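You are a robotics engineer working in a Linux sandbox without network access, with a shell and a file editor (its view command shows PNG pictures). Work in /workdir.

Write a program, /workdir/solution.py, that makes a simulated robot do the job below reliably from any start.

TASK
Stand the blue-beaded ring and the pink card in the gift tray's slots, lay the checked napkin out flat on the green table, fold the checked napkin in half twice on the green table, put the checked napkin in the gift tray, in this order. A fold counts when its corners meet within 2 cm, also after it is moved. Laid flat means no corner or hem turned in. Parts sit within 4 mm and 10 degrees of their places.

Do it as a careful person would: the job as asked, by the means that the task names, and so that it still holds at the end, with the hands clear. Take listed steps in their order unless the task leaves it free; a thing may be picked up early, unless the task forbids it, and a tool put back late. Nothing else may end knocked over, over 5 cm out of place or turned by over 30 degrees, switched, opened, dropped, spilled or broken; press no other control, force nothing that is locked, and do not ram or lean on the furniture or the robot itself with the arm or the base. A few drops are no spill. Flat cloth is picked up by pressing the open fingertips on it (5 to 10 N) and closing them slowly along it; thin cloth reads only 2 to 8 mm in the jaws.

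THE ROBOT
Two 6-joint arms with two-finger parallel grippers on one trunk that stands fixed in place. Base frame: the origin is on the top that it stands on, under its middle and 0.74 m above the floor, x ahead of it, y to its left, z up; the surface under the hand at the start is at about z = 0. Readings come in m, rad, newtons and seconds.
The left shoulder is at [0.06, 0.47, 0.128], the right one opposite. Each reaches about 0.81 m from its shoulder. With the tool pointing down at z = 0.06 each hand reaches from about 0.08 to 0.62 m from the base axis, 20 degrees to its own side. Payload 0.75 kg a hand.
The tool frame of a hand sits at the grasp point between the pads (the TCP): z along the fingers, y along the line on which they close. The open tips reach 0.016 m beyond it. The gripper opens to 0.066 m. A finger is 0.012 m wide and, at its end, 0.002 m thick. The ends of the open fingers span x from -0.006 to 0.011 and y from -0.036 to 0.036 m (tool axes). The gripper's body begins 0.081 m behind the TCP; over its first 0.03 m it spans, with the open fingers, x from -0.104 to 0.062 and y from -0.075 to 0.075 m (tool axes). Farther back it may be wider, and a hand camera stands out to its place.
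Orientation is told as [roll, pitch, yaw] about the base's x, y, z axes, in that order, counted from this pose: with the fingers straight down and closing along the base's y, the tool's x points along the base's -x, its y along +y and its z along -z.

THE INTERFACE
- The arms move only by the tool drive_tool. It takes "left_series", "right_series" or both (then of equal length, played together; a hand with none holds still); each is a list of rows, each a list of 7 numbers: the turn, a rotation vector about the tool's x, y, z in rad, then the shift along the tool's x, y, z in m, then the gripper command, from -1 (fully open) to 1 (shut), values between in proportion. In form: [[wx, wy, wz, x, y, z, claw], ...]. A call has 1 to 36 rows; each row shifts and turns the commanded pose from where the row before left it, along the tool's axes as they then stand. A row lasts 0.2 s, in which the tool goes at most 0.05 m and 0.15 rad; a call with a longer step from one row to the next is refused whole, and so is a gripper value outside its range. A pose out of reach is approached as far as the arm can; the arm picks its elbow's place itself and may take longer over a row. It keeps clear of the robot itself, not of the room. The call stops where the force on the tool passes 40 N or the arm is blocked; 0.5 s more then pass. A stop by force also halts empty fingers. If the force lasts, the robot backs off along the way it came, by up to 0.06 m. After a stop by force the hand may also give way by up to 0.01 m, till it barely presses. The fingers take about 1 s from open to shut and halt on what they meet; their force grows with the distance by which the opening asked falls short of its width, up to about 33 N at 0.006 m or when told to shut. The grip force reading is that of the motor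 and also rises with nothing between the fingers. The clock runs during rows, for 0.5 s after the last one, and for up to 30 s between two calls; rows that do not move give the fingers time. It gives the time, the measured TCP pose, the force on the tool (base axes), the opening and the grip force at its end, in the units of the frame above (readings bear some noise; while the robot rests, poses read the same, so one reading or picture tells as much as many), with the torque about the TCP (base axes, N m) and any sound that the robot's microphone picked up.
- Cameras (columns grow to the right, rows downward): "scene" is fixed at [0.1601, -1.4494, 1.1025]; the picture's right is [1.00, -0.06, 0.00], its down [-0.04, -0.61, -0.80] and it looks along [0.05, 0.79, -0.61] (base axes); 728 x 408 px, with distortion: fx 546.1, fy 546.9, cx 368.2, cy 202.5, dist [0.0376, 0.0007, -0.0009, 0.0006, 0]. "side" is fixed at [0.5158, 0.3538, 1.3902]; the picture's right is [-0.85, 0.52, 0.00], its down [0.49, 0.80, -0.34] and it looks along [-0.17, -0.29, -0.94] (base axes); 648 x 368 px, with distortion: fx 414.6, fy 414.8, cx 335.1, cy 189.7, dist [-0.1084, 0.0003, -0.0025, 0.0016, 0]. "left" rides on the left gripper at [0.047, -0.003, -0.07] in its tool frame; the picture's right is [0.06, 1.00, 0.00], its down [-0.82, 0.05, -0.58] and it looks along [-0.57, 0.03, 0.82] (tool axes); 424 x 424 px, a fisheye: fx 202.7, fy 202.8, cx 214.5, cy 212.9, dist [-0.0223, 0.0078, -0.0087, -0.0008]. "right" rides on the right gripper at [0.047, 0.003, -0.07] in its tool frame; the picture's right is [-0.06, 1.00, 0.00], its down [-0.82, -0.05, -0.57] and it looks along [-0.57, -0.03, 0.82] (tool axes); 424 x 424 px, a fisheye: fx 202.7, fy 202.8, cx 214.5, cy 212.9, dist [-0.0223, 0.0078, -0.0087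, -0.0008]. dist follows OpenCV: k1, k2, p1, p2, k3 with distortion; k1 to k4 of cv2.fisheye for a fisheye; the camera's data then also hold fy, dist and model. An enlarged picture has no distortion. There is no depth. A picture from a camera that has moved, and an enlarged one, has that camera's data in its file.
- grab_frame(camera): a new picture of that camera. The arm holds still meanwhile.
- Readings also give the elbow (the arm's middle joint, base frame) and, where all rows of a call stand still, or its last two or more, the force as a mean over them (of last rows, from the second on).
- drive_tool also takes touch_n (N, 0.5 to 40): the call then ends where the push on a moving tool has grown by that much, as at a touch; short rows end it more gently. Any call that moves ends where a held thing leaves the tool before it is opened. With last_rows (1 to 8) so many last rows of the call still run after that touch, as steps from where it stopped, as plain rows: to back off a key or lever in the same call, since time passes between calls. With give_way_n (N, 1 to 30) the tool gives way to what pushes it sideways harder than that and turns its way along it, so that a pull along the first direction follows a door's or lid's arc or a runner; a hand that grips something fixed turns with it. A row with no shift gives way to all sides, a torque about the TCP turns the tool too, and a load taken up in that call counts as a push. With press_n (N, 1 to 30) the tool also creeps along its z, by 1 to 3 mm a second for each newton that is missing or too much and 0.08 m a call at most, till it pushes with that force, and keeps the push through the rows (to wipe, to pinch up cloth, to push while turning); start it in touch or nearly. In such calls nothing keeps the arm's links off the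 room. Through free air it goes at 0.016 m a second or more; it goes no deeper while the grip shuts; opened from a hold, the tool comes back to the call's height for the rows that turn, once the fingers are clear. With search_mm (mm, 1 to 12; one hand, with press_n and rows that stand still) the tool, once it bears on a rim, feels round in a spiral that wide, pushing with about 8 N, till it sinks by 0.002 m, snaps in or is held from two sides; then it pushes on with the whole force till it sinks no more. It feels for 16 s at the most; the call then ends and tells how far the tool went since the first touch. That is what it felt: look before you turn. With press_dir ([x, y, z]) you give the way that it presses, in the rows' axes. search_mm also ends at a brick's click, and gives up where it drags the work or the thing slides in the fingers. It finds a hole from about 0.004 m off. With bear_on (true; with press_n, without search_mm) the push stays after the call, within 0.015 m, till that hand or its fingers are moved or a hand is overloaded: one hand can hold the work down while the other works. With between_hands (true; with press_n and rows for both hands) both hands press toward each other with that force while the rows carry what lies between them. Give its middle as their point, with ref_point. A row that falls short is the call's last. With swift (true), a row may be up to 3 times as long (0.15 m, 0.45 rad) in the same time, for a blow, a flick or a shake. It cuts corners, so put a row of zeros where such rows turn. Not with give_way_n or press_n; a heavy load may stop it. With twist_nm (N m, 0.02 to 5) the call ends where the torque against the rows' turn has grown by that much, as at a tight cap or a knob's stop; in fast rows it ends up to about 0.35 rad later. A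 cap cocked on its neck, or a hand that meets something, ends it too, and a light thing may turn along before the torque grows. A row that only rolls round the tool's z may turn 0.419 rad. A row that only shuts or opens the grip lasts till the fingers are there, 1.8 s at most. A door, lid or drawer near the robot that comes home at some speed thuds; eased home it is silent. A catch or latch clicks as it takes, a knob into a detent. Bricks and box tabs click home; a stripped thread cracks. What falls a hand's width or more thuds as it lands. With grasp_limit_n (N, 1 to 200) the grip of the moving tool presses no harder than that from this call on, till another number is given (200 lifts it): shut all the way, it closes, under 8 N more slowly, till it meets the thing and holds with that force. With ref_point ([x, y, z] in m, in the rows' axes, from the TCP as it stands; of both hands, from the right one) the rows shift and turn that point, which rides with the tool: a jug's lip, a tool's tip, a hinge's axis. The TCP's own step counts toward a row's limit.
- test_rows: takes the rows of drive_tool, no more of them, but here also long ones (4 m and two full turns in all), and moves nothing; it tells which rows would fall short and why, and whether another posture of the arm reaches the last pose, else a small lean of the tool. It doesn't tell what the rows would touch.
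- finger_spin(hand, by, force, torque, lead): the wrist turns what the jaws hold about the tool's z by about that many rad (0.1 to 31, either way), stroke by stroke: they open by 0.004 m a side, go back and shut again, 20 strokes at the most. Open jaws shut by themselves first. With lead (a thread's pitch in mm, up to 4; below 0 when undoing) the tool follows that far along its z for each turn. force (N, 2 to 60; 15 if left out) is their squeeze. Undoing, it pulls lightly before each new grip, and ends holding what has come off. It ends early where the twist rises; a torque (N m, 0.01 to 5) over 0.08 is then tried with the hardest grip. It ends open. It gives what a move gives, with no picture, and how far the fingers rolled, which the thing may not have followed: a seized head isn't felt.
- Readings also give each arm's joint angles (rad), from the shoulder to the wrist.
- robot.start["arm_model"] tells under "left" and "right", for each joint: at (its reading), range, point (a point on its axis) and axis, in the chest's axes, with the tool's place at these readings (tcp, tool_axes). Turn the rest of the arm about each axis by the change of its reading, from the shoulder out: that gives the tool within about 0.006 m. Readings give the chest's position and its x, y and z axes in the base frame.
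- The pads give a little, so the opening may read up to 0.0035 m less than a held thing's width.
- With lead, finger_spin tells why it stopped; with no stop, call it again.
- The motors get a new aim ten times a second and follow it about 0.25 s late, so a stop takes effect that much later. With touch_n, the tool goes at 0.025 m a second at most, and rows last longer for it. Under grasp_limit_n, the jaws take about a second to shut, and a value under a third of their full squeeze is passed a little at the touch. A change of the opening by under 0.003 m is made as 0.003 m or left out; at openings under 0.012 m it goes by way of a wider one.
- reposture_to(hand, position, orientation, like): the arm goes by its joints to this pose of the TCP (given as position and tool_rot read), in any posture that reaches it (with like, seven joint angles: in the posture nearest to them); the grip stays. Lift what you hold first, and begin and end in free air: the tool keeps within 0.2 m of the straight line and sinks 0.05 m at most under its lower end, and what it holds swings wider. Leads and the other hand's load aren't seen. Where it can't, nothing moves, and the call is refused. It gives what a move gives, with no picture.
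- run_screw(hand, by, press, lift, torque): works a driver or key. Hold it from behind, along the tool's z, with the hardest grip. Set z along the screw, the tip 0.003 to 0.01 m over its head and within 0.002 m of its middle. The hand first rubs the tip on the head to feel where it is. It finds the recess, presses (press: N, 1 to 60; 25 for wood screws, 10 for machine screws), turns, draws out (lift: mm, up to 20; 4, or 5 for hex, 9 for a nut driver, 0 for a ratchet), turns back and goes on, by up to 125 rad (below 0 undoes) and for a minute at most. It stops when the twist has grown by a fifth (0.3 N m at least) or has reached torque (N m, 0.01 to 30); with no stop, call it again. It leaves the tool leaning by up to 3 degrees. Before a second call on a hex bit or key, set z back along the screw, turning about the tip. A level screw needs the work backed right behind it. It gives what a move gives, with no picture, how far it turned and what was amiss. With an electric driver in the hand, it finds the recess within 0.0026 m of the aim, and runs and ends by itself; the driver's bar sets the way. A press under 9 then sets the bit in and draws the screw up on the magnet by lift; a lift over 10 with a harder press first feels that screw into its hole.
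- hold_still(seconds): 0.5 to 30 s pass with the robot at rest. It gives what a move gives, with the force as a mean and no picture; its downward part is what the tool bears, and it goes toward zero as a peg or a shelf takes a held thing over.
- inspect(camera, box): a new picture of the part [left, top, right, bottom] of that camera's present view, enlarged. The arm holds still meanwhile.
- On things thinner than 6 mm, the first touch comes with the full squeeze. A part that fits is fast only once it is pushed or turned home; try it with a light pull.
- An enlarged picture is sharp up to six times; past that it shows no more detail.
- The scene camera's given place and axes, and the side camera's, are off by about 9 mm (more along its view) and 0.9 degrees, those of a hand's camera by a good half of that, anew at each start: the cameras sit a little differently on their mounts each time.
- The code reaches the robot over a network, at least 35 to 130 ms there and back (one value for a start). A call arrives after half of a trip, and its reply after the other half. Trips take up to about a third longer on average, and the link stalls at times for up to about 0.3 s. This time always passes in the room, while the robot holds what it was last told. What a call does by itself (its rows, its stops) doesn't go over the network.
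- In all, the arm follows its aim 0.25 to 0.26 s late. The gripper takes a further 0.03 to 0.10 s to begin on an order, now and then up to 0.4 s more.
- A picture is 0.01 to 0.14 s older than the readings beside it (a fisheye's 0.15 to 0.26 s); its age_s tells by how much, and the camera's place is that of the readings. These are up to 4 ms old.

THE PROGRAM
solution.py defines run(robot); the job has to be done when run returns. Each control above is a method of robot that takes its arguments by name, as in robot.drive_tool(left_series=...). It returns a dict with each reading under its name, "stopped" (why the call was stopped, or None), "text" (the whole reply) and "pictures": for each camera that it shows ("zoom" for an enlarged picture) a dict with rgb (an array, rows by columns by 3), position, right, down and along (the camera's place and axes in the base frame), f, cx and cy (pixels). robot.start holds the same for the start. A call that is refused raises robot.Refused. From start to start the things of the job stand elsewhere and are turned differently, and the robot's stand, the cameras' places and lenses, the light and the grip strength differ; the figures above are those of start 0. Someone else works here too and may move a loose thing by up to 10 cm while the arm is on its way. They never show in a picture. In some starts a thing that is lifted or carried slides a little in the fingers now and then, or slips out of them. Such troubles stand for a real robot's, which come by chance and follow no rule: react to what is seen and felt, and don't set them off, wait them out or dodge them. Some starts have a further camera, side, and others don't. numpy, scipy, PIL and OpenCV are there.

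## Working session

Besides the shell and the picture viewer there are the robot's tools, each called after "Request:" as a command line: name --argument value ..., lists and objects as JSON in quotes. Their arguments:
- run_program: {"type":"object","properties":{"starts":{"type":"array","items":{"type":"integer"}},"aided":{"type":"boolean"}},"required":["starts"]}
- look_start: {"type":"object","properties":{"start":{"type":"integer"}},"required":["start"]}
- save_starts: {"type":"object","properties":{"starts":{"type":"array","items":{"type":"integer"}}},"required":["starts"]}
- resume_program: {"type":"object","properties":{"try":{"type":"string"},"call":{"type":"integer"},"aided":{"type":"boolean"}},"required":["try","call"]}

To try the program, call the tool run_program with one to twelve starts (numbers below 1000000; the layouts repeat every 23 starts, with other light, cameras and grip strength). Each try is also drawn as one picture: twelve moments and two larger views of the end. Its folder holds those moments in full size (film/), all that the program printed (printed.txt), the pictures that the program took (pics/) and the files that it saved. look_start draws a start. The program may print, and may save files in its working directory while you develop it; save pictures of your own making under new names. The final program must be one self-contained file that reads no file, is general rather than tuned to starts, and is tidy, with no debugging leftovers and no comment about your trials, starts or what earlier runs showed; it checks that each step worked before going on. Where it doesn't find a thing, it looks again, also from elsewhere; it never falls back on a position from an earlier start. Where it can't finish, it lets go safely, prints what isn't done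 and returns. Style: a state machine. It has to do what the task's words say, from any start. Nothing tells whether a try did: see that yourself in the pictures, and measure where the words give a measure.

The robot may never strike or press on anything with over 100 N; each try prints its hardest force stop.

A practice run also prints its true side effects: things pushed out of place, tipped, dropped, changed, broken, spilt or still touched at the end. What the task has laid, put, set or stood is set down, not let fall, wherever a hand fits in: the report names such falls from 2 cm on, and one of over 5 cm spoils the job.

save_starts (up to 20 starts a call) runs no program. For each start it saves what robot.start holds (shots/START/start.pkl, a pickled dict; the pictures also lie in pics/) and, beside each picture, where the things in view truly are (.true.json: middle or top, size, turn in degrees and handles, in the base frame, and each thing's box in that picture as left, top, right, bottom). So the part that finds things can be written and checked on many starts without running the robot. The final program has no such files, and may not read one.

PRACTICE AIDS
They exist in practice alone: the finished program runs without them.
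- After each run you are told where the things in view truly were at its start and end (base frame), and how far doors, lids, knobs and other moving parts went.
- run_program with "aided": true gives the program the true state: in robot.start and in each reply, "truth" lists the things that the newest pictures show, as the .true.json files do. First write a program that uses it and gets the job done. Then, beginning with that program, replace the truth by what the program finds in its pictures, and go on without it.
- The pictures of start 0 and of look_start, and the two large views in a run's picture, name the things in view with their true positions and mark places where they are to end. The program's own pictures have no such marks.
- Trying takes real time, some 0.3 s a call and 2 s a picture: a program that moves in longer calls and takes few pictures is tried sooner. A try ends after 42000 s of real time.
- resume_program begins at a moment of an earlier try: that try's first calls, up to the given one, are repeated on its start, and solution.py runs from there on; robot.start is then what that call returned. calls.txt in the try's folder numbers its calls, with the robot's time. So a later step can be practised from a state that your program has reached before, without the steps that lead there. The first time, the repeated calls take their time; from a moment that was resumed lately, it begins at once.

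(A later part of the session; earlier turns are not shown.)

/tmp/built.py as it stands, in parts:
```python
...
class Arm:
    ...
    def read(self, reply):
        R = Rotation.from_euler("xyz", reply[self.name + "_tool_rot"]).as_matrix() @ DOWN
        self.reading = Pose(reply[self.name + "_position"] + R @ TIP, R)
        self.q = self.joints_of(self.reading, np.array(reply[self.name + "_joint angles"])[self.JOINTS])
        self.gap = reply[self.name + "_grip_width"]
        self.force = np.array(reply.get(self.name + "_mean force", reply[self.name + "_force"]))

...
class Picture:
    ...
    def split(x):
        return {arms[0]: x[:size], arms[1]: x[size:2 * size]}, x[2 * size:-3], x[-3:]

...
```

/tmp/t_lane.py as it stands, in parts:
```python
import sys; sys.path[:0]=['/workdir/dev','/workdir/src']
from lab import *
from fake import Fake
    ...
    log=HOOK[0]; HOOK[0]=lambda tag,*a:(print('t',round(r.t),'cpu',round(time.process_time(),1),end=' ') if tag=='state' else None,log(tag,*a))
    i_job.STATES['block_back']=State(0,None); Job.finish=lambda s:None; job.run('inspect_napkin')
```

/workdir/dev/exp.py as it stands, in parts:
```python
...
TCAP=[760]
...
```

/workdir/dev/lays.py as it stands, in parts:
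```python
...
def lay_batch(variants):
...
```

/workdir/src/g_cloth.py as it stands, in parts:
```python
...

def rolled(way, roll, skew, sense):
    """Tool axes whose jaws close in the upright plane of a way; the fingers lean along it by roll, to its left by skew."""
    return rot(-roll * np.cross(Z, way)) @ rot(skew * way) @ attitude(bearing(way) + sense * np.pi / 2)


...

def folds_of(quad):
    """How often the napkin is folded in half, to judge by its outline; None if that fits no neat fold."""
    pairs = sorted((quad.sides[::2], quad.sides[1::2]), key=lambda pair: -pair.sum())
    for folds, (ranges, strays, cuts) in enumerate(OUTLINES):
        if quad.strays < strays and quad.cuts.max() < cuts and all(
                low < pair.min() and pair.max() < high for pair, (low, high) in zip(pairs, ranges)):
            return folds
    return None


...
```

```bash
cd /workdir; sed -e 's/^from lab import \*/from lab import *\nimport lays/' -e "s/^    i_job.STATES\['block_back'\]/    V['pages']=['P0','P1','P2','P3']; i_job.fold_second=lays.pages; g_cloth.CLASP_PLACE=0.085 if s==73 else 0.074; i_job.STATES['inspect_napkin']=State(9,None); i_job.STATES['block_back']/" /tmp/t_lane.py > /tmp/t_pages.py; time python /tmp/t_pages.py 2>&1 | tail -50; cat dev/harness.py; cat solution.py
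```

```text
second_fold [-0.     0.75   0.631  0.076  0.622] [ 0.339 -0.332  0.003] [(array([ 0.332, -0.003,  0.   ]), 0.5), (array([ 0.188, -0.096,  0.   ]), 0.36), (array([ 0.058, -0.138,  0.   ]), 0.22)]
{'name': 'green table', 'top': [0.33, 0.005, 0.0], 'size': [1.23, 0.81], 'yaw': -90.0}
t 0 cpu 0.8 state inspect_napkin
t 0 cpu 0.8 state place_napkin
t 11 cpu 1.6 state inspect_napkin
t 11 cpu 1.6 state to_edge
t 29 cpu 3.7 state second_fold
  overview [('left', array([0.12, 0.05, 0.3 ])), ('right', array([ 0.13, -0.28,  0.3 ]))] 3
page 0.1 1 0.1 0.029
page 0.1 1 0.1 0.029
page 0.1 1 0.1 0.029
page 0.1 1 0.1 0.029
 PROFILE P0
 PROFILE P1
 PROFILE P2
 PROFILE P3
second_fold [-0.002  0.748  0.58   0.079  0.674] [ 0.336 -0.383  0.   ] [(array([ 0.335, -0.008,  0.   ]), 0.5), (array([ 0.189, -0.107,  0.   ]), 0.36), (array([ 0.055, -0.159,  0.   ]), 0.22)]
{'name': 'green table', 'top': [0.33, -0.045, 0.0], 'size': [1.23, 0.81], 'yaw': -90.0}
t 0 cpu 5.7 state inspect_napkin
t 0 cpu 5.7 state place_napkin
t 11 cpu 6.5 state inspect_napkin
t 11 cpu 6.5 state to_edge
t 30 cpu 8.8 state second_fold
  overview [('left', array([0.13, 0.04, 0.3 ])), ('right', array([ 0.13, -0.3 ,  0.3 ]))] 3
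page 0.1 1 0.1 0.029
page 0.1 1 0.1 0.029
page 0.1 1 0.1 0.029
page 0.1 1 0.1 0.029
 PROFILE P0
 PROFILE P1
 PROFILE P2
 PROFILE P3
import sys,os,time,pickle,glob
sys.path.insert(0,'/workdir/src')
import numpy as np
np.set_printoptions(precision=4,suppress=True,linewidth=200)
class Dev:
    """logs calls; keeps the newest truth"""
    def __init__(s,robot,base=0):
        s._r=robot; s.start=robot.start; s.Refused=robot.Refused; s.n=base; s.truth={}; s.body=None; s.moves=[]; s.t=robot.start.get('t',0); s.t0=time.time()
        s._truth(robot.start)
    def _truth(s,r):
        for t in r.get('truth') or []: s.truth[t['name']+('_top' if 'top' in t else '')]=t
    def __getattr__(s,name):
        f=getattr(s._r,name)
        def call(**k):
            r=f(**k); s.n+=1; s._truth(r); s.t=r.get('t',s.t)
            if 'text' in r and name not in('grab_frame','inspect'):
                std=('t','position','tool_rot','force','moment','grip_width','gripper_force','joint angles','elbow','chest position','chest axes','mean force','stops so far','hardest press of base, trunk or arm so far')
                ex=[l for l in r['text'].split('\n') if l and l.split(':')[0].replace('left_','').replace('right_','') not in std and 'joints allow' not in l]
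                if ex: print('   !!',s.n,ex)
            return r
        return call
    def save(s,name,obj):
        b=s.body; b.robot=None
        pickle.dump((s.n,s.start,s.truth,b,obj),open(name+'.pkl','wb')); b.robot=s
        print('CHECKPOINT',name,'call',s.n,'t',s.t,'real',round(time.time()-s.t0))
def begin(robot):
    sys.stdout=open('out.txt','w',buffering=1)
    return Dev(robot)
def resume(robot,path):
    d=begin(robot); d.n,d.start,T,d.body,obj=pickle.load(open(path,'rb')); d.truth={**T,**d.truth}; d.body.robot=d
    return d,d.body,obj
def film(d,tag,cams=('side','scene'),at=None,half=0.25):
    import cv2
    from cam import Cam
    for c in cams:
        if c not in d.start['pictures']: continue
        C=Cam(d.start['pictures'][c]); at=np.array([0.35,0.05,0.1] if at is None else at); u=C.proj(at); h=C.f[0]*half/np.linalg.norm(at-C.p); H,W=C.rgb.shape[:2]
        box=[int(max(0,u[0]-h*1.2)),int(max(0,u[1]-h)),int(min(W,u[0]+h*1.2)),int(min(H,u[1]+h))]
        im=d.inspect(camera=c,box=box)['pictures']['zoom']['rgb']
        os.makedirs('v',exist_ok=True); cv2.imwrite(f'v/{d.n:03d}_{tag}_{c}.png',im[...,::-1])
def keep(d,tag,pic):
    import cv2
    os.makedirs('v',exist_ok=True); cv2.imwrite(f'v/{d.n:03d}_{tag}_{pic.arm.name}.png',pic.data['rgb'][...,::-1])
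import sys; sys.path.insert(0,'/workdir/dev')
import time
def run(robot):
    t=time.time(); robot.hold_still(seconds=4); print(time.strftime('%H:%M:%S',time.gmtime(t)),time.time()-t)
    open('/tmp/par.txt','a').write('%s %s\n'%(time.strftime('%H:%M:%S',time.gmtime(t)),time.time()-t))
real	0m11.407s
user	0m10.788s
sys	0m0.104s
```

```bash
cd /workdir; cat > solution.py <<'E'
import sys; sys.path[:0]=['/workdir/dev','/workdir/src']
from lays import *
TCAP[0]=300
run=lay_batch({
94:{'kinds':['side','corner','side'],'early':'corner','pages':['P0','P1','P2','P3'],'place':0.074,'film':1},
95:{'kinds':['corner','side','corner'],'early':'side','pages':['P3','P2','P1','P0'],'place':0.085,'film':1},
97:{'kinds':['side','corner','side'],'early':'side','pages':['P1','P0','P3','P2'],'place':0.085},
98:{'kinds':['corner','side','corner'],'early':'corner','pages':['P2','P3','P0','P1'],'place':0.074},
77:{'kinds':['corner','corner','side'],'early':'corner','pages':['P1','P3','P0','P2'],'place':0.074},
78:{'kinds':['side','side','corner'],'early':'side','pages':['P0','P2','P1','P3'],'place':0.085}})
E
```

```text
(no output)
```

Request:
run_program --starts '[94,95,97,98,77,78]' --aided true

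```text
start 94: the program ran to its end; ended at 318 s after 161 calls; force stops 0; side effects: none; picture: runs/102_start94/film.png
truly, at the start (base frame, m): blue-beaded ring middle [0.136, 0.321, 0.038], turned 77.0 degrees; pink card middle [0.299, 0.45, 0.038], turned -67.0 degrees; checked napkin middle [0.389, 0.273, 0.025], its own corners [[0.284, 0.302, 0.005], [0.357, 0.208, 0.001], [0.349, 0.209, 0.018], [0.477, 0.368, 0.001]], 22% lying open; green table top [0.33, 0.005, 0.0], turned -90.0 degrees; gift tray top [0.305, -0.33, 0.005], turned -90.0 degrees; card stand middle [0.3, 0.45, 0.013], turned -67.0 degrees; ring block middle [0.21, 0.275, 0.015], turned -90.0 degrees; gift tray middle [0.33, -0.33, 0.016], turned -90.0 degrees
truly, at the end (base frame, m): blue-beaded ring middle [0.136, 0.321, 0.038], turned 77.0 degrees; pink card middle [0.299, 0.45, 0.038], turned -67.0 degrees; checked napkin middle [0.339, 0.031, 0.004], its own corners [[0.172, -0.135, 0.011], [0.449, -0.139, 0.001], [0.516, 0.195, 0.003], [0.203, 0.195, 0.009]], 84% lying open; green table top [0.33, 0.005, 0.0], turned -90.0 degrees; gift tray top [0.305, -0.33, 0.005], turned -90.0 degrees; ring block middle [0.21, 0.275, 0.015], turned -90.0 degrees; gift tray middle [0.33, -0.33, 0.016], turned -90.0 degrees; card stand middle [0.3, 0.45, 0.013], turned -67.0 degrees

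start 95: the program ran to its end; ended at 326 s after 153 calls; force stops 0; side effects: none; picture: runs/102_start95/film.png
truly, at the start (base frame, m): blue-beaded ring middle [0.13, 0.253, 0.038], turned 119.0 degrees; pink card middle [0.211, 0.435, 0.038], turned -80.0 degrees; checked napkin middle [0.406, 0.308, 0.025], its own corners [[0.299, 0.316, 0.018], [0.372, 0.226, 0.001], [0.402, 0.239, 0.015], [0.446, 0.439, 0.005]], 20% lying open; green table top [0.33, 0.005, 0.0], turned -90.0 degrees; gift tray top [0.305, -0.33, 0.005], turned -90.0 degrees; gift tray middle [0.33, -0.33, 0.016], turned -90.0 degrees; ring block middle [0.21, 0.275, 0.015], turned -90.0 degrees; card stand middle [0.212, 0.435, 0.013], turned -80.0 degrees; fretwork pane middle [0.142, -0.7, 0.053], turned 0.0 degrees; fretwork pane middle [0.142, -0.75, 0.053], turned 0.0 degrees; pink votive middle [0.28, -0.85, 0.03], turned -90.0 degrees; pane block middle [0.142, -0.775, 0.013], turned -90.0 degrees; fretwork pane middle [0.142, -0.8, 0.053], turned 0.0 degrees
truly, at the end (base frame, m): blue-beaded ring middle [0.13, 0.253, 0.038], turned 119.0 degrees; pink card middle [0.211, 0.435, 0.038], turned -80.0 degrees; checked napkin middle [0.348, 0.007, 0.003], its own corners [[0.487, -0.179, 0.001], [0.492, 0.139, 0.023], [0.205, 0.166, 0.007], [0.19, -0.123, 0.001]], 80% lying open; green table top [0.33, 0.005, 0.0], turned -90.0 degrees; gift tray top [0.305, -0.33, 0.005], turned -90.0 degrees; ring block middle [0.21, 0.275, 0.015], turned -90.0 degrees; gift tray middle [0.33, -0.33, 0.016], turned -90.0 degrees; card stand middle [0.212, 0.435, 0.013], turned -80.0 degrees

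start 97: the program ran to its end; ended at 337 s after 157 calls; force stops 0; side effects: none; picture: runs/102_start97/film.png
truly, at the start (base frame, m): blue-beaded ring middle [0.07, 0.119, 0.038], turned 49.0 degrees; pink card middle [0.17, 0.267, 0.038], turned -89.0 degrees; checked napkin middle [0.372, 0.411, 0.024], its own corners [[0.279, 0.392, 0.015], [0.359, 0.33, 0.001], [0.353, 0.35, 0.013], [0.389, 0.557, 0.005]], 21% lying open; green table top [0.33, 0.005, 0.0], turned -90.0 degrees; gift tray top [0.305, -0.33, 0.005], turned -90.0 degrees; card stand middle [0.171, 0.267, 0.013], turned -89.0 degrees; gift tray middle [0.33, -0.33, 0.016], turned -90.0 degrees; ring block middle [0.047, 0.214, 0.015], turned -52.0 degrees
truly, at the end (base frame, m): blue-beaded ring middle [0.07, 0.119, 0.038], turned 49.0 degrees; pink card middle [0.17, 0.267, 0.038], turned -89.0 degrees; checked napkin middle [0.385, 0.012, 0.003], its own corners [[0.202, 0.144, 0.005], [0.278, -0.187, 0.001], [0.525, -0.143, 0.001], [0.479, 0.188, 0.011]], 79% lying open; green table top [0.33, 0.005, 0.0], turned -90.0 degrees; gift tray top [0.305, -0.33, 0.005], turned -90.0 degrees; card stand middle [0.171, 0.267, 0.013], turned -89.0 degrees; gift tray middle [0.33, -0.33, 0.016], turned -90.0 degrees; ring block middle [0.047, 0.214, 0.015], turned -52.0 degrees

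start 98: the program ran to its end; ended at 345 s after 158 calls; force stops 0; side effects: none; picture: runs/102_start98/film.png
truly, at the start (base frame, m): blue-beaded ring middle [0.127, 0.292, 0.038], turned 159.0 degrees; pink card middle [0.236, 0.428, 0.038], turned -68.0 degrees; checked napkin middle [0.408, 0.293, 0.024], its own corners [[0.302, 0.297, 0.009], [0.389, 0.221, 0.001], [0.391, 0.221, 0.019], [0.433, 0.418, 0.003]], 19% lying open; green table top [0.33, 0.005, 0.0], turned -90.0 degrees; gift tray top [0.305, -0.33, 0.005], turned -90.0 degrees; gift tray middle [0.33, -0.33, 0.016], turned -90.0 degrees; ring block middle [0.21, 0.275, 0.015], turned -90.0 degrees; card stand middle [0.237, 0.429, 0.013], turned -68.0 degrees; fretwork pane middle [0.142, -0.7, 0.053], turned 0.0 degrees; fretwork pane middle [0.142, -0.75, 0.053], turned 0.0 degrees; pink votive middle [0.28, -0.85, 0.03], turned -90.0 degrees; pane block middle [0.142, -0.775, 0.013], turned -90.0 degrees; fretwork pane middle [0.142, -0.8, 0.053], turned 0.0 degrees
truly, at the end (base frame, m): blue-beaded ring middle [0.127, 0.292, 0.038], turned 159.0 degrees; pink card middle [0.236, 0.428, 0.038], turned -68.0 degrees; checked napkin middle [0.395, -0.014, 0.004], its own corners [[0.318, -0.116, 0.001], [0.226, 0.095, 0.001], [0.533, 0.183, 0.004], [0.459, -0.119, 0.001]], 76% lying open; green table top [0.33, 0.005, 0.0], turned -90.0 degrees; gift tray top [0.305, -0.33, 0.005], turned -90.0 degrees; ring block middle [0.21, 0.275, 0.015], turned -90.0 degrees; gift tray middle [0.33, -0.33, 0.016], turned -90.0 degrees; card stand middle [0.237, 0.429, 0.013], turned -68.0 degrees

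start 77: the program ran to its end; ended at 310 s after 154 calls; force stops 0; side effects: none; picture: runs/102_start77/film.png
truly, at the start (base frame, m): blue-beaded ring middle [0.132, 0.288, 0.038], turned -132.0 degrees; pink card middle [0.243, 0.39, 0.038], turned -93.0 degrees; checked napkin middle [0.349, 0.3, 0.021], its own corners [[0.257, 0.347, 0.001], [0.293, 0.229, 0.001], [0.301, 0.239, 0.002], [0.465, 0.389, 0.003]], 23% lying open; green table top [0.33, 0.005, 0.0], turned -90.0 degrees; gift tray top [0.305, -0.33, 0.005], turned -90.0 degrees; gift tray middle [0.33, -0.33, 0.016], turned -90.0 degrees; card stand middle [0.244, 0.39, 0.013], turned -93.0 degrees; ring block middle [0.21, 0.275, 0.015], turned -90.0 degrees; fretwork pane middle [0.142, -0.7, 0.053], turned 0.0 degrees; fretwork pane middle [0.142, -0.75, 0.053], turned 0.0 degrees; pink votive middle [0.28, -0.85, 0.03], turned -90.0 degrees; pane block middle [0.142, -0.775, 0.013], turned -90.0 degrees; fretwork pane middle [0.142, -0.8, 0.053], turned 0.0 degrees
truly, at the end (base frame, m): blue-beaded ring middle [0.132, 0.288, 0.038], turned -132.0 degrees; pink card middle [0.243, 0.39, 0.038], turned -93.0 degrees; checked napkin middle [0.357, 0.026, 0.004], its own corners [[0.502, 0.191, 0.012], [0.5, -0.112, 0.025], [0.195, -0.138, 0.001], [0.237, 0.181, 0.001]], 83% lying open; green table top [0.33, 0.005, 0.0], turned -90.0 degrees; gift tray top [0.305, -0.33, 0.005], turned -90.0 degrees; ring block middle [0.21, 0.275, 0.015], turned -90.0 degrees; gift tray middle [0.33, -0.33, 0.016], turned -90.0 degrees; card stand middle [0.244, 0.39, 0.013], turned -93.0 degrees

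start 78: the program ran to its end; ended at 310 s after 133 calls; force stops 0; side effects: none; picture: runs/102_start78/film.png
truly, at the start (base frame, m): blue-beaded ring middle [0.111, 0.293, 0.038], turned -3.0 degrees; pink card middle [0.261, 0.431, 0.038], turned -65.0 degrees; checked napkin middle [0.443, 0.343, 0.025], its own corners [[0.343, 0.37, 0.004], [0.403, 0.275, 0.001], [0.416, 0.253, 0.051], [0.519, 0.457, 0.002]], 23% lying open; green table top [0.33, 0.005, 0.0], turned -90.0 degrees; gift tray top [0.305, -0.33, 0.005], turned -90.0 degrees; ring block middle [0.21, 0.275, 0.015], turned -90.0 degrees; card stand middle [0.262, 0.431, 0.013], turned -65.0 degrees; gift tray middle [0.33, -0.33, 0.016], turned -90.0 degrees
truly, at the end (base frame, m): blue-beaded ring middle [0.111, 0.293, 0.038], turned -3.0 degrees; pink card middle [0.261, 0.431, 0.038], turned -65.0 degrees; checked napkin middle [0.378, 0.027, 0.003], its own corners [[0.248, 0.212, 0.002], [0.227, -0.134, 0.001], [0.481, -0.145, 0.003], [0.484, 0.19, 0.001]], 71% lying open; green table top [0.33, 0.005, 0.0], turned -90.0 degrees; gift tray top [0.305, -0.33, 0.005], turned -90.0 degrees; ring block middle [0.21, 0.275, 0.015], turned -90.0 degrees; gift tray middle [0.33, -0.33, 0.016], turned -90.0 degrees; card stand middle [0.262, 0.431, 0.013], turned -65.0 degrees
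```

```bash
cd /workdir; for s in 94 95 97 98 77 78; do echo == $s; grep -E 'variant|flaws|held|hem |trail|MISS|PROFILE|FAIL|NAP|flatten:' runs/102_start$s/out.txt | cut -c1-130 | sed -e 's/NAP area \(0\.[0-9]*\).*| open \([0-9.]*\).*/NAP \1 open \2/' | tr '\n' ';' | sed 's/; *[0-9]* hem/\n hem/g; s/; *[0-9]* trail/\n trail/g; s/  */ /g'; echo; done
```

```text
== 94
variant {'kinds': ['side', 'corner', 'side'], 'early': 'corner', 'pages': ['P0', 'P1', 'P2', 'P3'], 'place': 0.074, 'film': 1}; 29 NAP 0.0294 open 0.22
 trail ['left'] [482 341]; held 3; 46 NAP 0.0494 open 0.42
 hem 0.53A [505 78] [567 268]; held 2 3; 65 NAP 0.0915 open 0.77
 hem 2.50C [ 319 -143] [229 116]; held 1 0;flatten: a pinch came up empty; at lift:134<pinch:165<spread:416<flatten:188; 85 NAP 0.0853 open 0.71
 hem 1.76C [ 335 -137] [253 108]; held 1 0; 103 NAP 0.1146 open 0.95; flaws [^15 - - ^18] 5@456,-143 5@464,187 5@173,196 5@501,-136
 hem 2.44S [184 -72] [498 -64]; held 1 2; 122 NAP 0.0928 open 0.78
 hem 2.37C [ 267 -162] [210 109]; held 0 3;flatten: a pinch came up empty; at lift:134<pinch:165<spread:416<flatten:188; 141 NAP 0.0840 open 0.71
 hem 2.12C [ 456 -122] [440 147]; held 1 2; 161 NAP 0.0993 open 0.84; flaws [^11 47T - 13] 47T@464,-119 30@484,-78 25@335,-101 14@220,-125;
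== 95
variant {'kinds': ['corner', 'side', 'corner'], 'early': 'side', 'pages': ['P3', 'P2', 'P1', 'P0'], 'place': 0.085, 'film': 1}; 29 NAP 0.0242 open 0.20
 trail ['left'] [485 291]; held 2; 46 NAP 0.0458 open 0.39
 hem 0.46A [451 57] [587 210]; held 3 2; !! 52 ['stopped in row 5 (left hand): the held thing left the tool; the commanded pose is now the measured one'];flatten: stopped in row 5 (left hand): the held thing left the tool; the commanded pose is now the measured one; at play:125<work_jaws:174<nip:157<pinch:164<spread:416<flatten:188; 63 NAP 0.0435 open 0.37
 hem 1.03A [399 17] [387 129]; held 0 3; 78 NAP 0.0721 open 0.60
 hem 1.75S [202 19] [482 12]; held 0 1; 98 NAP 0.1018 open 0.85; flaws [44 34T - 8] 45@495,-174 34T@504,102 31T@504,154 28T@500,-10
 hem 2.57C [ 232 -133] [233 151]; held 3 2;flatten: a pinch came up empty; at lift:134<pinch:165<spread:416<flatten:188; 117 NAP 0.0925 open 0.77
 hem 2.18S [433 152] [ 430 -162]; held 1 0; 135 NAP 0.0694 open 0.58
 hem 2.53S [ 384 -137] [384 180]; held 3 2; 153 NAP 0.0949 open 0.80;
== 97
variant {'kinds': ['side', 'corner', 'side'], 'early': 'side', 'pages': ['P1', 'P0', 'P3', 'P2'], 'place': 0.085}; 42 NAP 0.0337 open 0.21
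 trail ['left'] [466 517]; held 3;flatten: a pinch came up empty; at lift:134<pinch:165<flatten:194; 53 NAP 0.0373 open 0.26
 trail ['left'] [347 365]; held 1; 69 NAP 0.0367 open 0.31
 trail ['left'] [425 48]; held 3; 86 NAP 0.0390 open 0.34
 hem 0.96A [364 27] [344 135]; held 1 2; 101 NAP 0.0924 open 0.78
 hem 2.45S [ 403 -120] [420 188]; held 2 3; 120 NAP 0.0825 open 0.71
 hem 2.41S [ 348 -125] [368 187]; held 1 0; 139 NAP 0.0971 open 0.83
 hem 2.21S [ 424 -141] [422 177]; held 2 3; 157 NAP 0.0935 open 0.79;
== 98
variant {'kinds': ['corner', 'side', 'corner'], 'early': 'corner', 'pages': ['P2', 'P3', 'P0', 'P1'], 'place': 0.074}; 29 NAP 0.0229 open 0.19
 trail ['left'] [449 368]; held 3; 45 NAP 0.0579 open 0.49
 trail ['left'] [576 263]; held 3; 61 NAP 0.0653 open 0.55
 hem 1.03A [559 248] [517 112]; held 3 0; 77 NAP 0.0670 open 0.55
 hem 0.99C [266 57] [ 311 -114]; held 2 1; 99 NAP 0.0952 open 0.80; flaws [- 26T 27 -] 51@447,127 50T@488,125 49@338,127 27@204,162
 hem 2.01C [204 133] [468 99]; held 2 3; 120 NAP 0.0884 open 0.74
 hem 1.86C [ 466 -114] [497 146]; held 3 2; 140 NAP 0.0925 open 0.77
 hem 1.47C [ 486 -127] [495 154]; held 3 2; 158 NAP 0.0910 open 0.76;
== 77
variant {'kinds': ['corner', 'corner', 'side'], 'early': 'corner', 'pages': ['P1', 'P3', 'P0', 'P2'], 'place': 0.074}; 29 NAP 0.0273 open 0.23
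 trail ['left'] [431 380]; held 3; 46 NAP 0.0400 open 0.35
 hem 1.20C [558 219] [426 71]; held 3 0;flatten: a pinch came up empty; at lift:134<pinch:165<spread:416<flatten:188; 62 NAP 0.0367 open 0.32
 trail ['left'] [549 262]; held 3; 79 NAP 0.0408 open 0.36
 hem 1.82A [567 250] [341 109]; held 3 2; 95 NAP 0.0948 open 0.81; flaws [14 7T 42T 20] 58@179,181 47@175,144 46@171,28 42T@167,-100
 hem 2.30C [438 -97] [420 182]; held 1 0;flatten: a pinch came up empty; at lift:134<pinch:165<spread:416<flatten:188; 114 NAP 0.0893 open 0.77
 hem 1.82C [420 -86] [404 165]; held 1 0; 135 NAP 0.1050 open 0.90; flaws [6 12 6 27] 27@218,165 23@242,180 20T@370,168 12@515,-129
 hem 1.44C [ 498 -100] [498 158]; held 1 0;flatten: a pinch came up empty; at lift:134<pinch:165<spread:416<flatten:188; 154 NAP 0.0980 open 0.83; flaws [24 24 13 29] 30@222,169 25@485,-119 25@480,170 23@499,133;
== 78
variant {'kinds': ['side', 'side', 'corner'], 'early': 'side', 'pages': ['P0', 'P2', 'P1', 'P3'], 'place': 0.085}; 29 NAP 0.0270 open 0.23
 trail ['left'] [532 423]; held 3; 47 NAP 0.0509 open 0.44
 hem 1.13A [301 33] [456 151]; held 1 2; 65 NAP 0.0611 open 0.51
 hem 1.47A [491 -62] [294 75]; held 1 0; 80 NAP 0.1060 open 0.90; flaws [20 23 5 6] 25@187,0 23@173,-139 22@187,102 21@186,156
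 hem 2.73S [ 430 -157] [429 151]; held 2 3; 98 NAP 0.0928 open 0.79
 hem 2.49S [ 286 -109] [341 202]; held 1 0; 115 NAP 0.0889 open 0.76
 hem 2.72S [ 358 -163] [426 147]; held 2 3; 133 NAP 0.0839 open 0.71;
```

```bash
cd /workdir; grep -n "MAST" src/*.py | head; python - <<'E'
s=open('/workdir/bak/src_090/g_cloth.py').read()
i=s.index('def rolled'); print(s[i:s.index('def folds_of')])
print([l for l in s.split('\n') if 'PAGE' in l or 'SCOOP' in l][:6])
E
```

```text
src/e_body.py:8:MAST_FOOT = np.array([0.052, 0.1])              # and the foot of the robot's mast
src/e_body.py:33:        gaps += [drum_distance(0.0, MAST_FOOT, points)]
src/g_cloth.py:595:        aside = max((tray - MAST_FOOT[0]) / 2, -MAST_FOOT[0] - SIDE / 4 - 0.03) * left
def rolled(way, roll, skew, sense):
    """Tool axes whose jaws close in the upright plane of a way; the fingers lean along it by roll, to its left by skew."""
    return rot(-roll * np.cross(Z, way)) @ rot(skew * way) @ attitude(bearing(way) + sense * np.pi / 2)


def edge_of(corners, facing):
    """The ends of the napkin's side that about faces a way, the left one first as seen from outside."""
    return [corners[np.argmax(corners @ (facing + side * np.cross(facing, Z)))] for side in (1, -1)]


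def clasps(body, corners, way, skews, layers):
    """Ways to clasp the folded napkin by the middle of the edge where a way enters it, easiest first.

    The spine lies to the left of the way."""
    (left, right), (spine, loose) = body.arms, edge_of(corners, -way)
    across = unit(loose - spine)
    way = np.cross(Z, across)

    def point(along, inset, z):
        return at_height(spine + along * way + inset * across, z)

    def scooping(R, along, z):
        """The right hand's pose that has its lower fingertip at a place."""
        return Pose(point(along, 0.1, z) + OPEN / 2 * R[:, 1] * np.sign(R[2, 1]), R)

    turns = [rot(-0.035 * layers * way) @ attitude(bearing(way) + turn, lean, bearing(way))
             for turn in (0, np.pi) for lean in (0, 0.2, -0.2, -0.4)]
    pins = body.ranked(left, [Pose(point(0.025, 0.035, TOUCH + 0.0005 * layers), R) for R in turns])
    for _, pin, q in pins[:2]:
        raised = [Pose(at_height(pin.p + 0.02 * way + 0.02 * across, 0.05), rot(-skew * way) @ pin.R) for skew in (0.15, 0.3, 0.5)]
        ways = list(itertools.product(skews, (1, -1)))
        entries = [scooping(rolled(way, SCOOP, *lean), 0.02, 0.007) for lean in ways]
        with left.supposing(0.0), right.supposing(OPEN):
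            pairs = compatible(body, {left: body.ranked(left, raised), right: body.ranked(right, entries)})
        for _, choices in pairs[:12]:
            R = choices[right].pose.R
            entry = [scooping(R, -0.012, 0.047), scooping(R, -0.012, 0.007), choices[right].pose]
            try:
                body.plan({left: [shifted(pin, -FOLD_BITE / 2 * across), pin, choices[left].pose]}, {left: q}, skip=["arms"])
                body.plan({right: entry}, {right: choices[right].q}, skip=["arms"])
                yield Clasp(pin, choices[left].pose, -across, entry, choices[right].q)
            except NoWay:
                continue


def clasp(body, plan):
    """Take an edge with all its layers as they lie: the left hand raises it, and the right one gets a finger under it."""
    left, right = body.arms
    LOG('page', [np.round(p.R[:, 2], 1).tolist() + [round(float(p.R[0, 0]), 1)] for p in [plan.pin, plan.raised, plan.entry[2]]])
    nip(body, {left: plan.pin}, FOLD_BITE, {left: plan.outward})
    LOG('cloth', 'nipped')
    left.push = np.zeros(3)
    body.move({left: plan.raised}, step=0.008, free=False)
    LOG('lifted', [left])
    LOG('cloth', 'pinched')
    if not holds_cloth(left):
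        raise Trouble("a pinch came up empty")
    body.travel({right: right.solve(plan.entry[0], plan.q)}, widths={right: OPEN})
    body.move({right: plan.entry[1]}, step=0.015, rest=1)
    body.move({right: plan.entry[2]}, step=0.008, rest=1, free=False)
    body.grip({right: 0.0}, pace=0.009)
    LOG('cloth', 'clasped')
    body.grip({left: 0.03}, pace=0.01)
    body.move({left: backed(left.aim, 0.06)}, step=0.02, skip=["arms"])
    body.travel({left: left.parked})
    LOG('cloth', 'alone')
    if not holds_cloth(right):
        raise Trouble("the clasp missed the edge")


def jaw_toward(arm, way):
    """The way along a hand's jaws that is nearer to this one."""
    return arm.aim.R[:, 1] * np.sign(arm.aim.R[:, 1] @ way)


def plan_turn(body, corners, way):
    """A clasp of the halved napkin's near hem, and the arc on which the right hand lays that hem on the far one."""
    right, (spine, loose), options = body.right, edge_of(corners, way)[::-1], []
    end = spine + 0.092 * unit(loose - spine)
    for plan in itertools.islice(clasps(body, corners, way, (0.2, 0.3, 0.4, 0.5), 2), 12):
        upright = rot(SCOOP * np.cross(Z, way)) @ plan.entry[-1].R
        ends = [(3 * roll + 2 * twist, roll, twist) for roll in (-0.2, 0.0, 0.1, 0.2, 0.3) for twist in (0, 0.1, 0.2, 0.3)]
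        for cost, roll, twist in sorted(ends):
            arc = [Pose(at_height(end - short * way, z),
                        rot(-(roll + rest * (SCOOP - roll)) * np.cross(Z, way)) @ rot((1 - rest) * twist * way) @ upright)
                   for short, z, rest in PAGE_ARC]
            beyond = shifted(arc[-1], 0.035 * way)
            if right.solve(beyond) is not None:
                try:
                    body.plan({right: arc + [beyond]}, {right: plan.q}, 0.015, ["arms"])
                    options.append((cost + 0.02 * len(options), plan, arc))
                except NoWay:
                    pass
                break
    if not options:
        raise NoWay("the napkin can't be folded where it lies")
    return min(options, key=lambda option: option[0])[1:]


def fold_second(body, corners, facing):
    """Turn one end of the halved napkin, whose open edge faces a way, over onto the other one.

    The rear finger stays put as the jaws open, and then strokes the hem over."""
    right, way = body.right, np.cross(Z, facing)
    plan, arc = plan_turn(body, corners, way)
    clasp(body, plan)
    body.follow({right: arc}, step=0.015, rest=1, free=False)
    LOG('cloth', 'turned')
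    work_jaws(body, {right: jaw_toward(right, way)}, 0.03)
    body.move({right: shifted(right.aim, 0.015 * way)}, step=0.008, free=False)
    LOG('cloth', 'stroked')
    withdraw(body, [right])



['SCOOP = 0.95                # lean of the fingers when one of them slips under an edge', 'PAGE_ARC = [(0.253, 0.07, 0.68), (0.211, 0.122, 0.42), (0.16, 0.139, 0.2), (0.083, 0.117, 0), (0.048, 0.058, 0), (0.033, 0.017, 0)]', '        entries = [scooping(rolled(way, SCOOP, *lean), 0.02, 0.007) for lean in ways]', '        upright = rot(SCOOP * np.cross(Z, way)) @ plan.entry[-1].R', '                        rot(-(roll + rest * (SCOOP - roll)) * np.cross(Z, way)) @ rot((1 - rest) * twist * way) @ upright)', '                   for short, z, rest in PAGE_ARC]']
```

```bash
cd /workdir; for f in runs/08[6-9]_*/out.txt runs/090_*/out.txt; do n=$(grep -c 'second_fold' $f); [ $n -gt 0 ] && { echo "== $f"; awk '/== second_fold/{p=1} p&&/cloth (pinched|clasped|turned)|second_fold:/{print substr($0,1,170)} p&&/NAP/{print substr($0,1,200); p=0}' $f; }; done | head -90
```

```text
== runs/086_start61/out.txt
 303 cloth pinched [258  -4  56] 0.0018 | [ 548 -116    5] [ 209 -136    2] [ 207 -142    1] [ 549 -114    3]
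second_fold: the pinch of the spine missed a layer
   at raise_spine:515<fold_second:558<second_fold:219
 313 NAP area 0.0590 dev 4 sides [173 351 176 327] folds None | open 0.49 top 25 pairs 3 3 [ 208 -148    1] [ 207 -145    1] [ 548 -116    5] [ 549 -114    3] cuts [ 7 10  5  4]
== runs/087_start61/out.txt
 304 cloth pinched [236 -18  53] 0.0021 | [ 540 -107    6] [ 201 -123    2] [ 205 -154    1] [ 543 -105    4]
 310 cloth clasped [237 -17  53] 0.0021 [242 -64  34] 0.0022 | [ 540 -107    6] [ 213 -120   25] [ 205 -147    9] [ 543 -105    4]
 318 cloth turned [495 -36  16] 0.0022 | [ 540 -107    7] [530 -95  17] [ 532 -113   17] [ 543 -105    3]
 326 NAP area 0.0311 dev 1 sides [178 172 183 173] folds 2 | open 0.27 top 25 worst 17 [ 540 -107    6] [533 -98   5] [ 543 -106    3] [ 533 -115    2] cuts [ 5  3 11  3]
== runs/088_start61/out.txt
 305 cloth pinched [241 -28  48] 0.0022 | [ 550 -117    6] [ 213 -158    1] [ 211 -153    1] [ 550 -114    3]
 310 cloth clasped [241 -27  49] 0.0022 [242 -75  33] 0.0020 | [ 550 -117    6] [ 215 -144   11] [ 213 -140   11] [ 550 -114    3]
 316 cloth turned [495 -42  18] 0.0020 | [ 552 -114    5] [ 528 -107   33] [ 480 -112   31] [ 553 -112    3]
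 323 NAP area 0.0311 dev 1 sides [177 175 175 178] folds 2 | open 0.27 top 17 worst 14 [ 540 -108    8] [ 553 -114    6] [ 542 -111    5] [ 553 -112    3] cuts [6 3 5 3]
== runs/089_start61/out.txt
 305 cloth pinched [241 -28  47] 0.0023 | [ 550 -115    6] [ 213 -152    3] [ 212 -156    1] [ 551 -113    4]
 310 cloth clasped [241 -27  48] 0.0023 [243 -75  33] 0.0022 | [ 550 -115    6] [ 216 -148   13] [ 213 -153   12] [ 551 -113    4]
 316 cloth turned [510 -40  15] 0.0022 | [ 552 -115    7] [ 501 -115   31] [ 486 -118   25] [ 552 -113    3]
 323 NAP area 0.0310 dev 1 sides [176 176 177 174] folds 2 | open 0.26 top 18 worst 15 [ 550 -115   18] [ 553 -112    8] [ 552 -115    6] [ 552 -113    3] cuts [6 3 7 3]
== runs/090_start70/out.txt
 561 cloth pinched [250 -50  46] 0.0016 | [ 232 -175    1] [ 561 -114    1] [ 555 -120   19] [ 231 -174    1]
 566 cloth clasped [250 -49  47] 0.0016 [252 -90  34] 0.0022 | [ 232 -175    1] [ 561 -114    1] [ 555 -120   19] [ 234 -151    2]
 572 cloth turned [520 -52  18] 0.0022 | [ 392 -205    1] [ 561 -114    1] [ 555 -120   17] [ 521 -123   35]
 579 NAP area 0.0371 dev 26 sides [252 271 139 162] folds (None, None) | open 0.32 top 31 cuts [ 9 45  2  1]
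== runs/090_start71/out.txt
 499 cloth pinched [244 -41  46] 0.0018 | [ 235 -174    1] [ 247 -147    1] [563 -86   1] [557 -94   1]
second_fold: stopped in row 4 (right hand): the force on the tool passed its limit at 40 N (the readings are from after the stop); the commanded pose is now the measured 
   at play:123<run:142<follow:146<move:149<clasp:497<fold_second:543<second_fold:219
 515 NAP area 0.0574 dev 9 sides [160 350 178 334] folds (None, None) | open 0.48 top 27 pairs 11 32 [ 224 -159    1] [ 237 -130    1] [563 -86   1] [557 -95   1] cuts [8 7 9 4]
== runs/090_start72/out.txt
 430 cloth pinched [245 -43  47] 0.0017 | [ 223 -179    1] [ 226 -174    1] [ 550 -112    1] [ 550 -118   11]
 435 cloth clasped [246 -42  49] 0.0017 [248 -88  33] 0.0022 | [ 222 -167   11] [ 224 -160    5] [ 550 -112    1] [ 550 -118   11]
 441 cloth turned [520 -50  17] 0.0022 | [ 548 -123   23] [ 516 -123   10] [ 550 -112    3] [ 549 -117   13]
 448 NAP area 0.0315 dev 3 sides [176 178 180 176] folds (2, None) | open 0.27 top 22 worst 28 [ 555 -123    9] [ 529 -128    9] [ 553 -118    7] [ 550 -112    1] cuts [5 5 4 7]
== runs/090_start73/out.txt
 297 cloth pinched [245 -33  45] 0.0018 | [ 220 -164    1] [ 221 -165    1] [ 548 -120    1] [ 552 -117    1]
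 302 cloth clasped [246 -32  47] 0.0018 [249 -77  35] 0.0021 | [ 221 -151   11] [ 225 -152   12] [ 548 -120    1] [ 552 -117    1]
 308 cloth turned [523 -48  20] 0.0021 | [ 545 -123   27] [ 547 -124   29] [ 551 -120    1] [ 554 -117    1]
 315 NAP area 0.0310 dev 2 sides [175 172 182 176] folds (2, 2) | open 0.26 top 18 worst 11 [ 552 -126    6] [ 557 -126    6] [ 552 -119    1] [ 554 -117    1] cuts [ 5  4  3 15]
== runs/090_start74/out.txt
 415 cloth pinched [243 -40  45] 0.0019 | [ 220 -166    2] [ 225 -163    1] [ 556 -105    1] [ 550 -113    1]
 420 cloth clasped [244 -39  48] 0.0019 [245 -88  31] 0.0019 | [ 243 -169   29] [ 226 -148   13] [ 556 -105    1] [ 550 -113    1]
 426 cloth turned [515 -55  14] 0.0019 | [ 559 -108    8] [ 518 -113   38] [ 557 -105    1] [ 555 -115    1]
 433 NAP area 0.0290 dev 2 sides [173 175 161 174] folds (2, None) | open 0.26 top 41 worst 32 [ 536 -118   22] [ 560 -110    2] [ 557 -105    1] [ 555 -115    1] cuts [7 6 7 1]
== runs/090_start75/out.txt
 419 cloth pinched [243 -32  48] 0.0019 | [ 555 -115    2] [ 236 -144    1] [ 218 -165    1] [ 552 -119    1]
 424 cloth clasped [243 -31  50] 0.0019 [243 -77  33] 0.0022 | [ 555 -115    2] [ 228 -144    7] [ 226 -164   21] [ 552 -119    1]
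 430 cloth turned [520 -54  18] 0.0026 | [ 556 -115    1] [ 525 -121   30] [550 -98   3] [ 557 -122    1]
 437 NAP area 0.0298 dev 8 sides [176 173 172 174] folds (None, None) | open 0.26 top 27 worst 43 [ 527 -126   27] [550 -98   3] [ 556 -116    1] [ 557 -122    1] cuts [10  7  7  9]
== runs/090_start78/out.txt
 553 cloth pinched [249 -43  44] 0.0020 | [ 232 -178    1] [ 556 -115    5] [ 558 -115    5] [ 242 -154    1]
 558 cloth clasped [249 -42  47] 0.0020 [250 -91  35] 0.0000 | [ 230 -176    1] [ 556 -115    5] [ 558 -115    5] [ 243 -153    1]
second_fold: the clasp missed the edge
   at clasp:505<fold_second:543<second_fold:219
 567 NAP area 0.0579 dev 3 sides [165 337 174 345] folds (1, None) | open 0.50 top 13 pairs 2 26 [ 230 -176    1] [ 243 -154    1] [ 556 -115    5] [ 558 -115    5] cuts [2 3 5 6]
 576 cloth pinched [253 -57  45] 0.0023 | [ 241 -193    1] [ 560 -111    5] [ 562 -111    5] [ 252 -170    1]
second_fold: no free way for the arms
   at travel:195<clasp:495<fold_second:543<second_fold:219
 586 NAP area 0.0569 dev 8 sides [161 338 176 340] folds (None, None) | open 0.50 top 25 pairs 2 25 [ 241 -193    1] [ 252 -170    1] [ 560 -111    5] [ 562 -111    5] cuts [10  4  5 10]
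== runs/090_start80/out.txt
 420 cloth pinched [247 -46  45] 0.0018 | [ 230 -174    1] [ 554 -117   18] [ 562 -114    4] [ 230 -172    1]
second_fold: no free way for the arms
   at travel:195<clasp:495<fold_second:543<second_fold:219
 430 NAP area 0.0569 dev 6 sides [163 345 171 338] folds (None, 1) | open 0.49 top 27 pairs 2 16 [ 232 -177    1] [ 232 -175    1] [ 555 -117   18] [ 562 -114    4] cuts [6 9 6 3]
 587 cloth pinched [245 -39  46] 0.0018 | [ 556 -116    1] [ 557 -117    1] [ 226 -175    3] [ 228 -169    1]
second_fold: no free way for the arms
   at travel:195<clasp:495<fold_second:543<second_fold:219
 597 NAP area 0.0577 dev 5 sides [167 345 170 338] folds (1, 1) | open 0.50 top 27 pairs 1 7 [ 226 -175    3] [ 228 -169    1] [ 556 -116    1] [ 557 -117    1] cuts [7 5 7 2]
 605 cloth pinched [250 -56  44] 0.0021 | [ 558 -112    1] [ 559 -114    1] [ 226 -182    2] [ 230 -177    1]
second_fold: no free way for the arms
   at travel:195<clasp:495<fold_second:543<second_fold:219
 615 NAP area 0.0568 dev 7 sides [167 348 171 331] folds (None, 1) | open 0.49 top 26 pairs 1 7 [ 230 -189    3] [ 232 -182    2] [ 559 -112    1] [ 560 -113    1] cuts [15  6  7  2]
```

```bash
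cd /workdir; for s in 94 95 97 98 83 84; do echo == $s; grep -E 'flaws|held|hem |trail|MEND|FAIL|NAP|flatten:|first_fold' runs/099_start$s/out.txt | cut -c1-130 | sed -e 's/NAP area \(0\.[0-9]*\).*| open \([0-9.]*\).*/open \2/' -e 's/\(flaws \[[^]]*\]\).*/\1/' -e 's/MEND.*/MEND/' -e 's/\(hem [0-9.A-Z]*\).*/\1/'| tr '\n' ';' | sed 's/; *[0-9]* hem/\n hem/g; s/; *[0-9]* trail/\n trail/g; s/  */ /g' | cut -c1-260; echo; done; ls /tmp/tv | tr '\n' ' '; cat dev/flaws.py
```

```text
== 94
 29 open 0.22
 trail ['left'] [482 340]; 46 open 0.39
 hem 1.21; 62 open 0.62
 hem 2.10L; 83 open 0.83; flaws 48T@206,-107 46@240,-116 42T@373,-125 31T@484,-147 17@524,-163; 83 MEND; 99 open 0.83; flaws 43@189,-128 38T@355,-137 33T@466,-153 25@210,-131 19@510,-162; 99 MEND; 109 open 0.83; flaws 38T@356,-137 33T@488,-158 30@202,-133 27@2
 hem 2.40L; 174 open 0.96; flaws 5@185,-145 4@180,-102 4@512,-110 3T@515,177 2@232,-149; 174 MEND; 185 open 0.89; flaws 24T@488,-145 23@335,-145 22@447,-149 12@189,-5 12@506,-7;

== 95
 29 open 0.20
 trail ['left'] [450 393]; 46 open 0.35
 hem 1.06; 65 open 0.56
 hem 2.35L; 87 open 0.97; flaws 4@172,-145 4@513,179 3@173,-97 3@507,-111 2@456,-155;[real 634] 87 t176 == first_fold; 103 open 0.50; 113 open 0.50; 123 open 0.49; 141 open 0.26; 152 open 0.26; 176 open 0.26;

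== 97
 42 open 0.21
 trail ['left'] [467 517];flatten: a pinch came up empty; at lift:131<pinch:162<flatten:194; 52 open 0.23
 trail ['left'] [417 551]; !! 58 ['stopped in row 4 (left hand): the held thing left the tool; the commanded pose is now the measured one'];flatten: stopped in row 4 (left hand): the held thing left the tool; the commanded pose is now the measured one; at play
 trail ['left'] [343 363]; 79 open 0.31
 hem 0.79; 94 open 0.59
 hem 2.06L; 116 open 0.87; flaws 42@502,134 27T@191,-119 26T@452,147 25@467,-125 20T@323,173; 116 MEND; 126 open 0.93; flaws 28T@197,-122 18@516,-116 7@467,-126 7@447,197 5@223,-135; 126 MEND; 143 open 0.93; flaws 25T@178,-137 8@329,-139 8@321,186 7@157,178 7@

== 98
 29 open 0.19
 trail ['left'] [477 266]; 46 open 0.35
 hem 0.71L; 66 open 0.61
 hem 0.94L; 83 open 0.80
 hem 1.91L; 102 open 0.93; flaws 27@163,155 24@188,168 6@339,-133 6@308,194 4@509,-117; 102 MEND; 113 open 0.82; flaws 31@511,-118 28T@185,117 26@210,119 23@488,-123 20@245,-154; 113 MEND; 124 open 0.85; flaws 36T@195,121 23@212,130 20@213,-155 20@494,181 15@3

== 83
 36 open 0.21
 trail ['left'] [323 272]; 52 open 0.25
 hem 1.08; 80 open 0.57
 hem 2.26L; 100 open 0.98; flaws 13T@199,191 -0@181,-91 -0@522,-97 -0@473,-142 -0@482,197; 100 MEND; 116 open 0.91; flaws 13@184,-117 13@512,191 12T@187,205 5@231,-121 5@223,210; 116 MEND; 127 open 0.90; flaws 43@175,169 23@170,33 23@157,-79 22@167,154 22@194,
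 hem 2.37L;flatten: a pinch came up empty; at lift:131<pinch:162<spread:417<flatten:188; 195 open 0.48;

== 84
 36 open 0.21
 trail ['left'] [515 344]; 54 open 0.45
 hem 1.56; 70 open 0.57
 hem 1.56L; 88 open 0.76
 hem 1.88L; 108 open 0.84; flaws 49T@217,183 45@383,166 43T@254,183 28@511,181 23@519,31; 108 MEND; 125 open 0.84; flaws 36T@365,185 29@510,182 23@212,205 22@248,210 20T@478,183; 125 MEND; 136 open 0.83; flaws 54T@402,201 40T@253,219 24T@265,224 21@512,221 17T

087_61_326.pkl 087_61_337.pkl 087_61_359.pkl 088_61_323.pkl 088_61_334.pkl 088_61_364.pkl 089_61_323.pkl 089_61_334.pkl 089_61_351.pkl 089_61_380.pkl 090_70_281.pkl 090_70_293.pkl 090_70_312.pkl 090_70_372.pkl 090_70_541.pkl 090_70_553.pkl 090_71_479.pkl 090_71_490.pkl 090_71_515.pkl 090_72_409.pkl 090_72_421.pkl 090_72_448.pkl 090_72_459.pkl 090_72_488.pkl 090_73_278.pkl 090_73_289.pkl 090_73_315.pkl 090_73_326.pkl 090_73_355.pkl 090_73_371.pkl 090_74_394.pkl 090_74_406.pkl 090_74_433.pkl 090_74_444.pkl 090_74_474.pkl 090_75_400.pkl 090_75_411.pkl 090_75_437.pkl 090_75_452.pkl 090_75_485.pkl 090_78_234.pkl 090_78_246.pkl 090_78_310.pkl 090_78_532.pkl 090_78_544.pkl 090_78_567.pkl 090_78_586.pkl 090_80_400.pkl 090_80_411.pkl 090_80_430.pkl 090_80_567.pkl 090_80_578.pkl 090_80_597.pkl 090_80_615.pkl 093_61_307.pkl 093_61_318.pkl 093_61_333.pkl 094_61_307.pkl 094_61_318.pkl 094_61_351.pkl 095_84_124.pkl 095_84_135.pkl 095_84_146.pkl 095_84_164.pkl 095_94_192.pkl import sys,glob,re; sys.path[:0]=['/workdir/dev','/workdir/src']
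from lab import *
from multiprocessing import Pool
def one(f):
    try:
        b,P,C=pickle.load(open(f,'rb'))
        if C is None or np.sort(norm(C[:,None]-C),1)[:,1].min()<0.2: return
        b,pics,C=load_view(f); b.room.boxes.pop("mast's foot",None); top=TopView(pics,b.room); F=top.flaws(); q=top.quad()
        name=re.sub(r'.*runs/(\d+)_start(\d+)/v/(\d+).*',r'\1/\2/\3',f); out=open(f.split('/v/')[0]+'/out.txt').read()
        m=re.search(r'\n %d NAP.*open (\S+) top (\d+)'%int(name.split('/')[2]),out)
        im=draw(top,C,crop=0.23); mid=(top.outline.min(0)+top.outline.max(0))/2; u=lambda p:tuple(((p-mid)[1::-1]*1000+230).astype(int).tolist())
        for k,x in enumerate(F[:4]):
            if x.size>0.003: cv2.arrowedLine(im,u(x.p-0.04*x.outward),u(x.p+x.size*x.outward),(0,0,255) if x.tucked else (255,0,0),3 if k==0 else 1)
        cv2.putText(im,name,(130,230),0,0.8,(0,0,0),2); os.makedirs('/tmp/fl',exist_ok=True); cv2.imwrite('/tmp/fl/'+name.replace('/','_')+'.png',im)
        return '%-11s open %s top %2s gate %4s area %.3f hem %.2f '%(name,*(m.groups() if m else '??'),folds_of(q),top.area,top.hemmed)+' '.join('%.0f%s'%(x.size*1e3,'T'*int(x.tucked)) for x in F[:5])
    except Exception as e: return f+repr(e)
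if __name__=='__main__':
    fs=sorted(sum((glob.glob(f'/workdir/runs/{r}*/v/*_top.pkl') for r in sys.argv[1:]),[]))
    with Pool(2) as p:
        for r in p.map(one,fs):
            if r: print(r)
```

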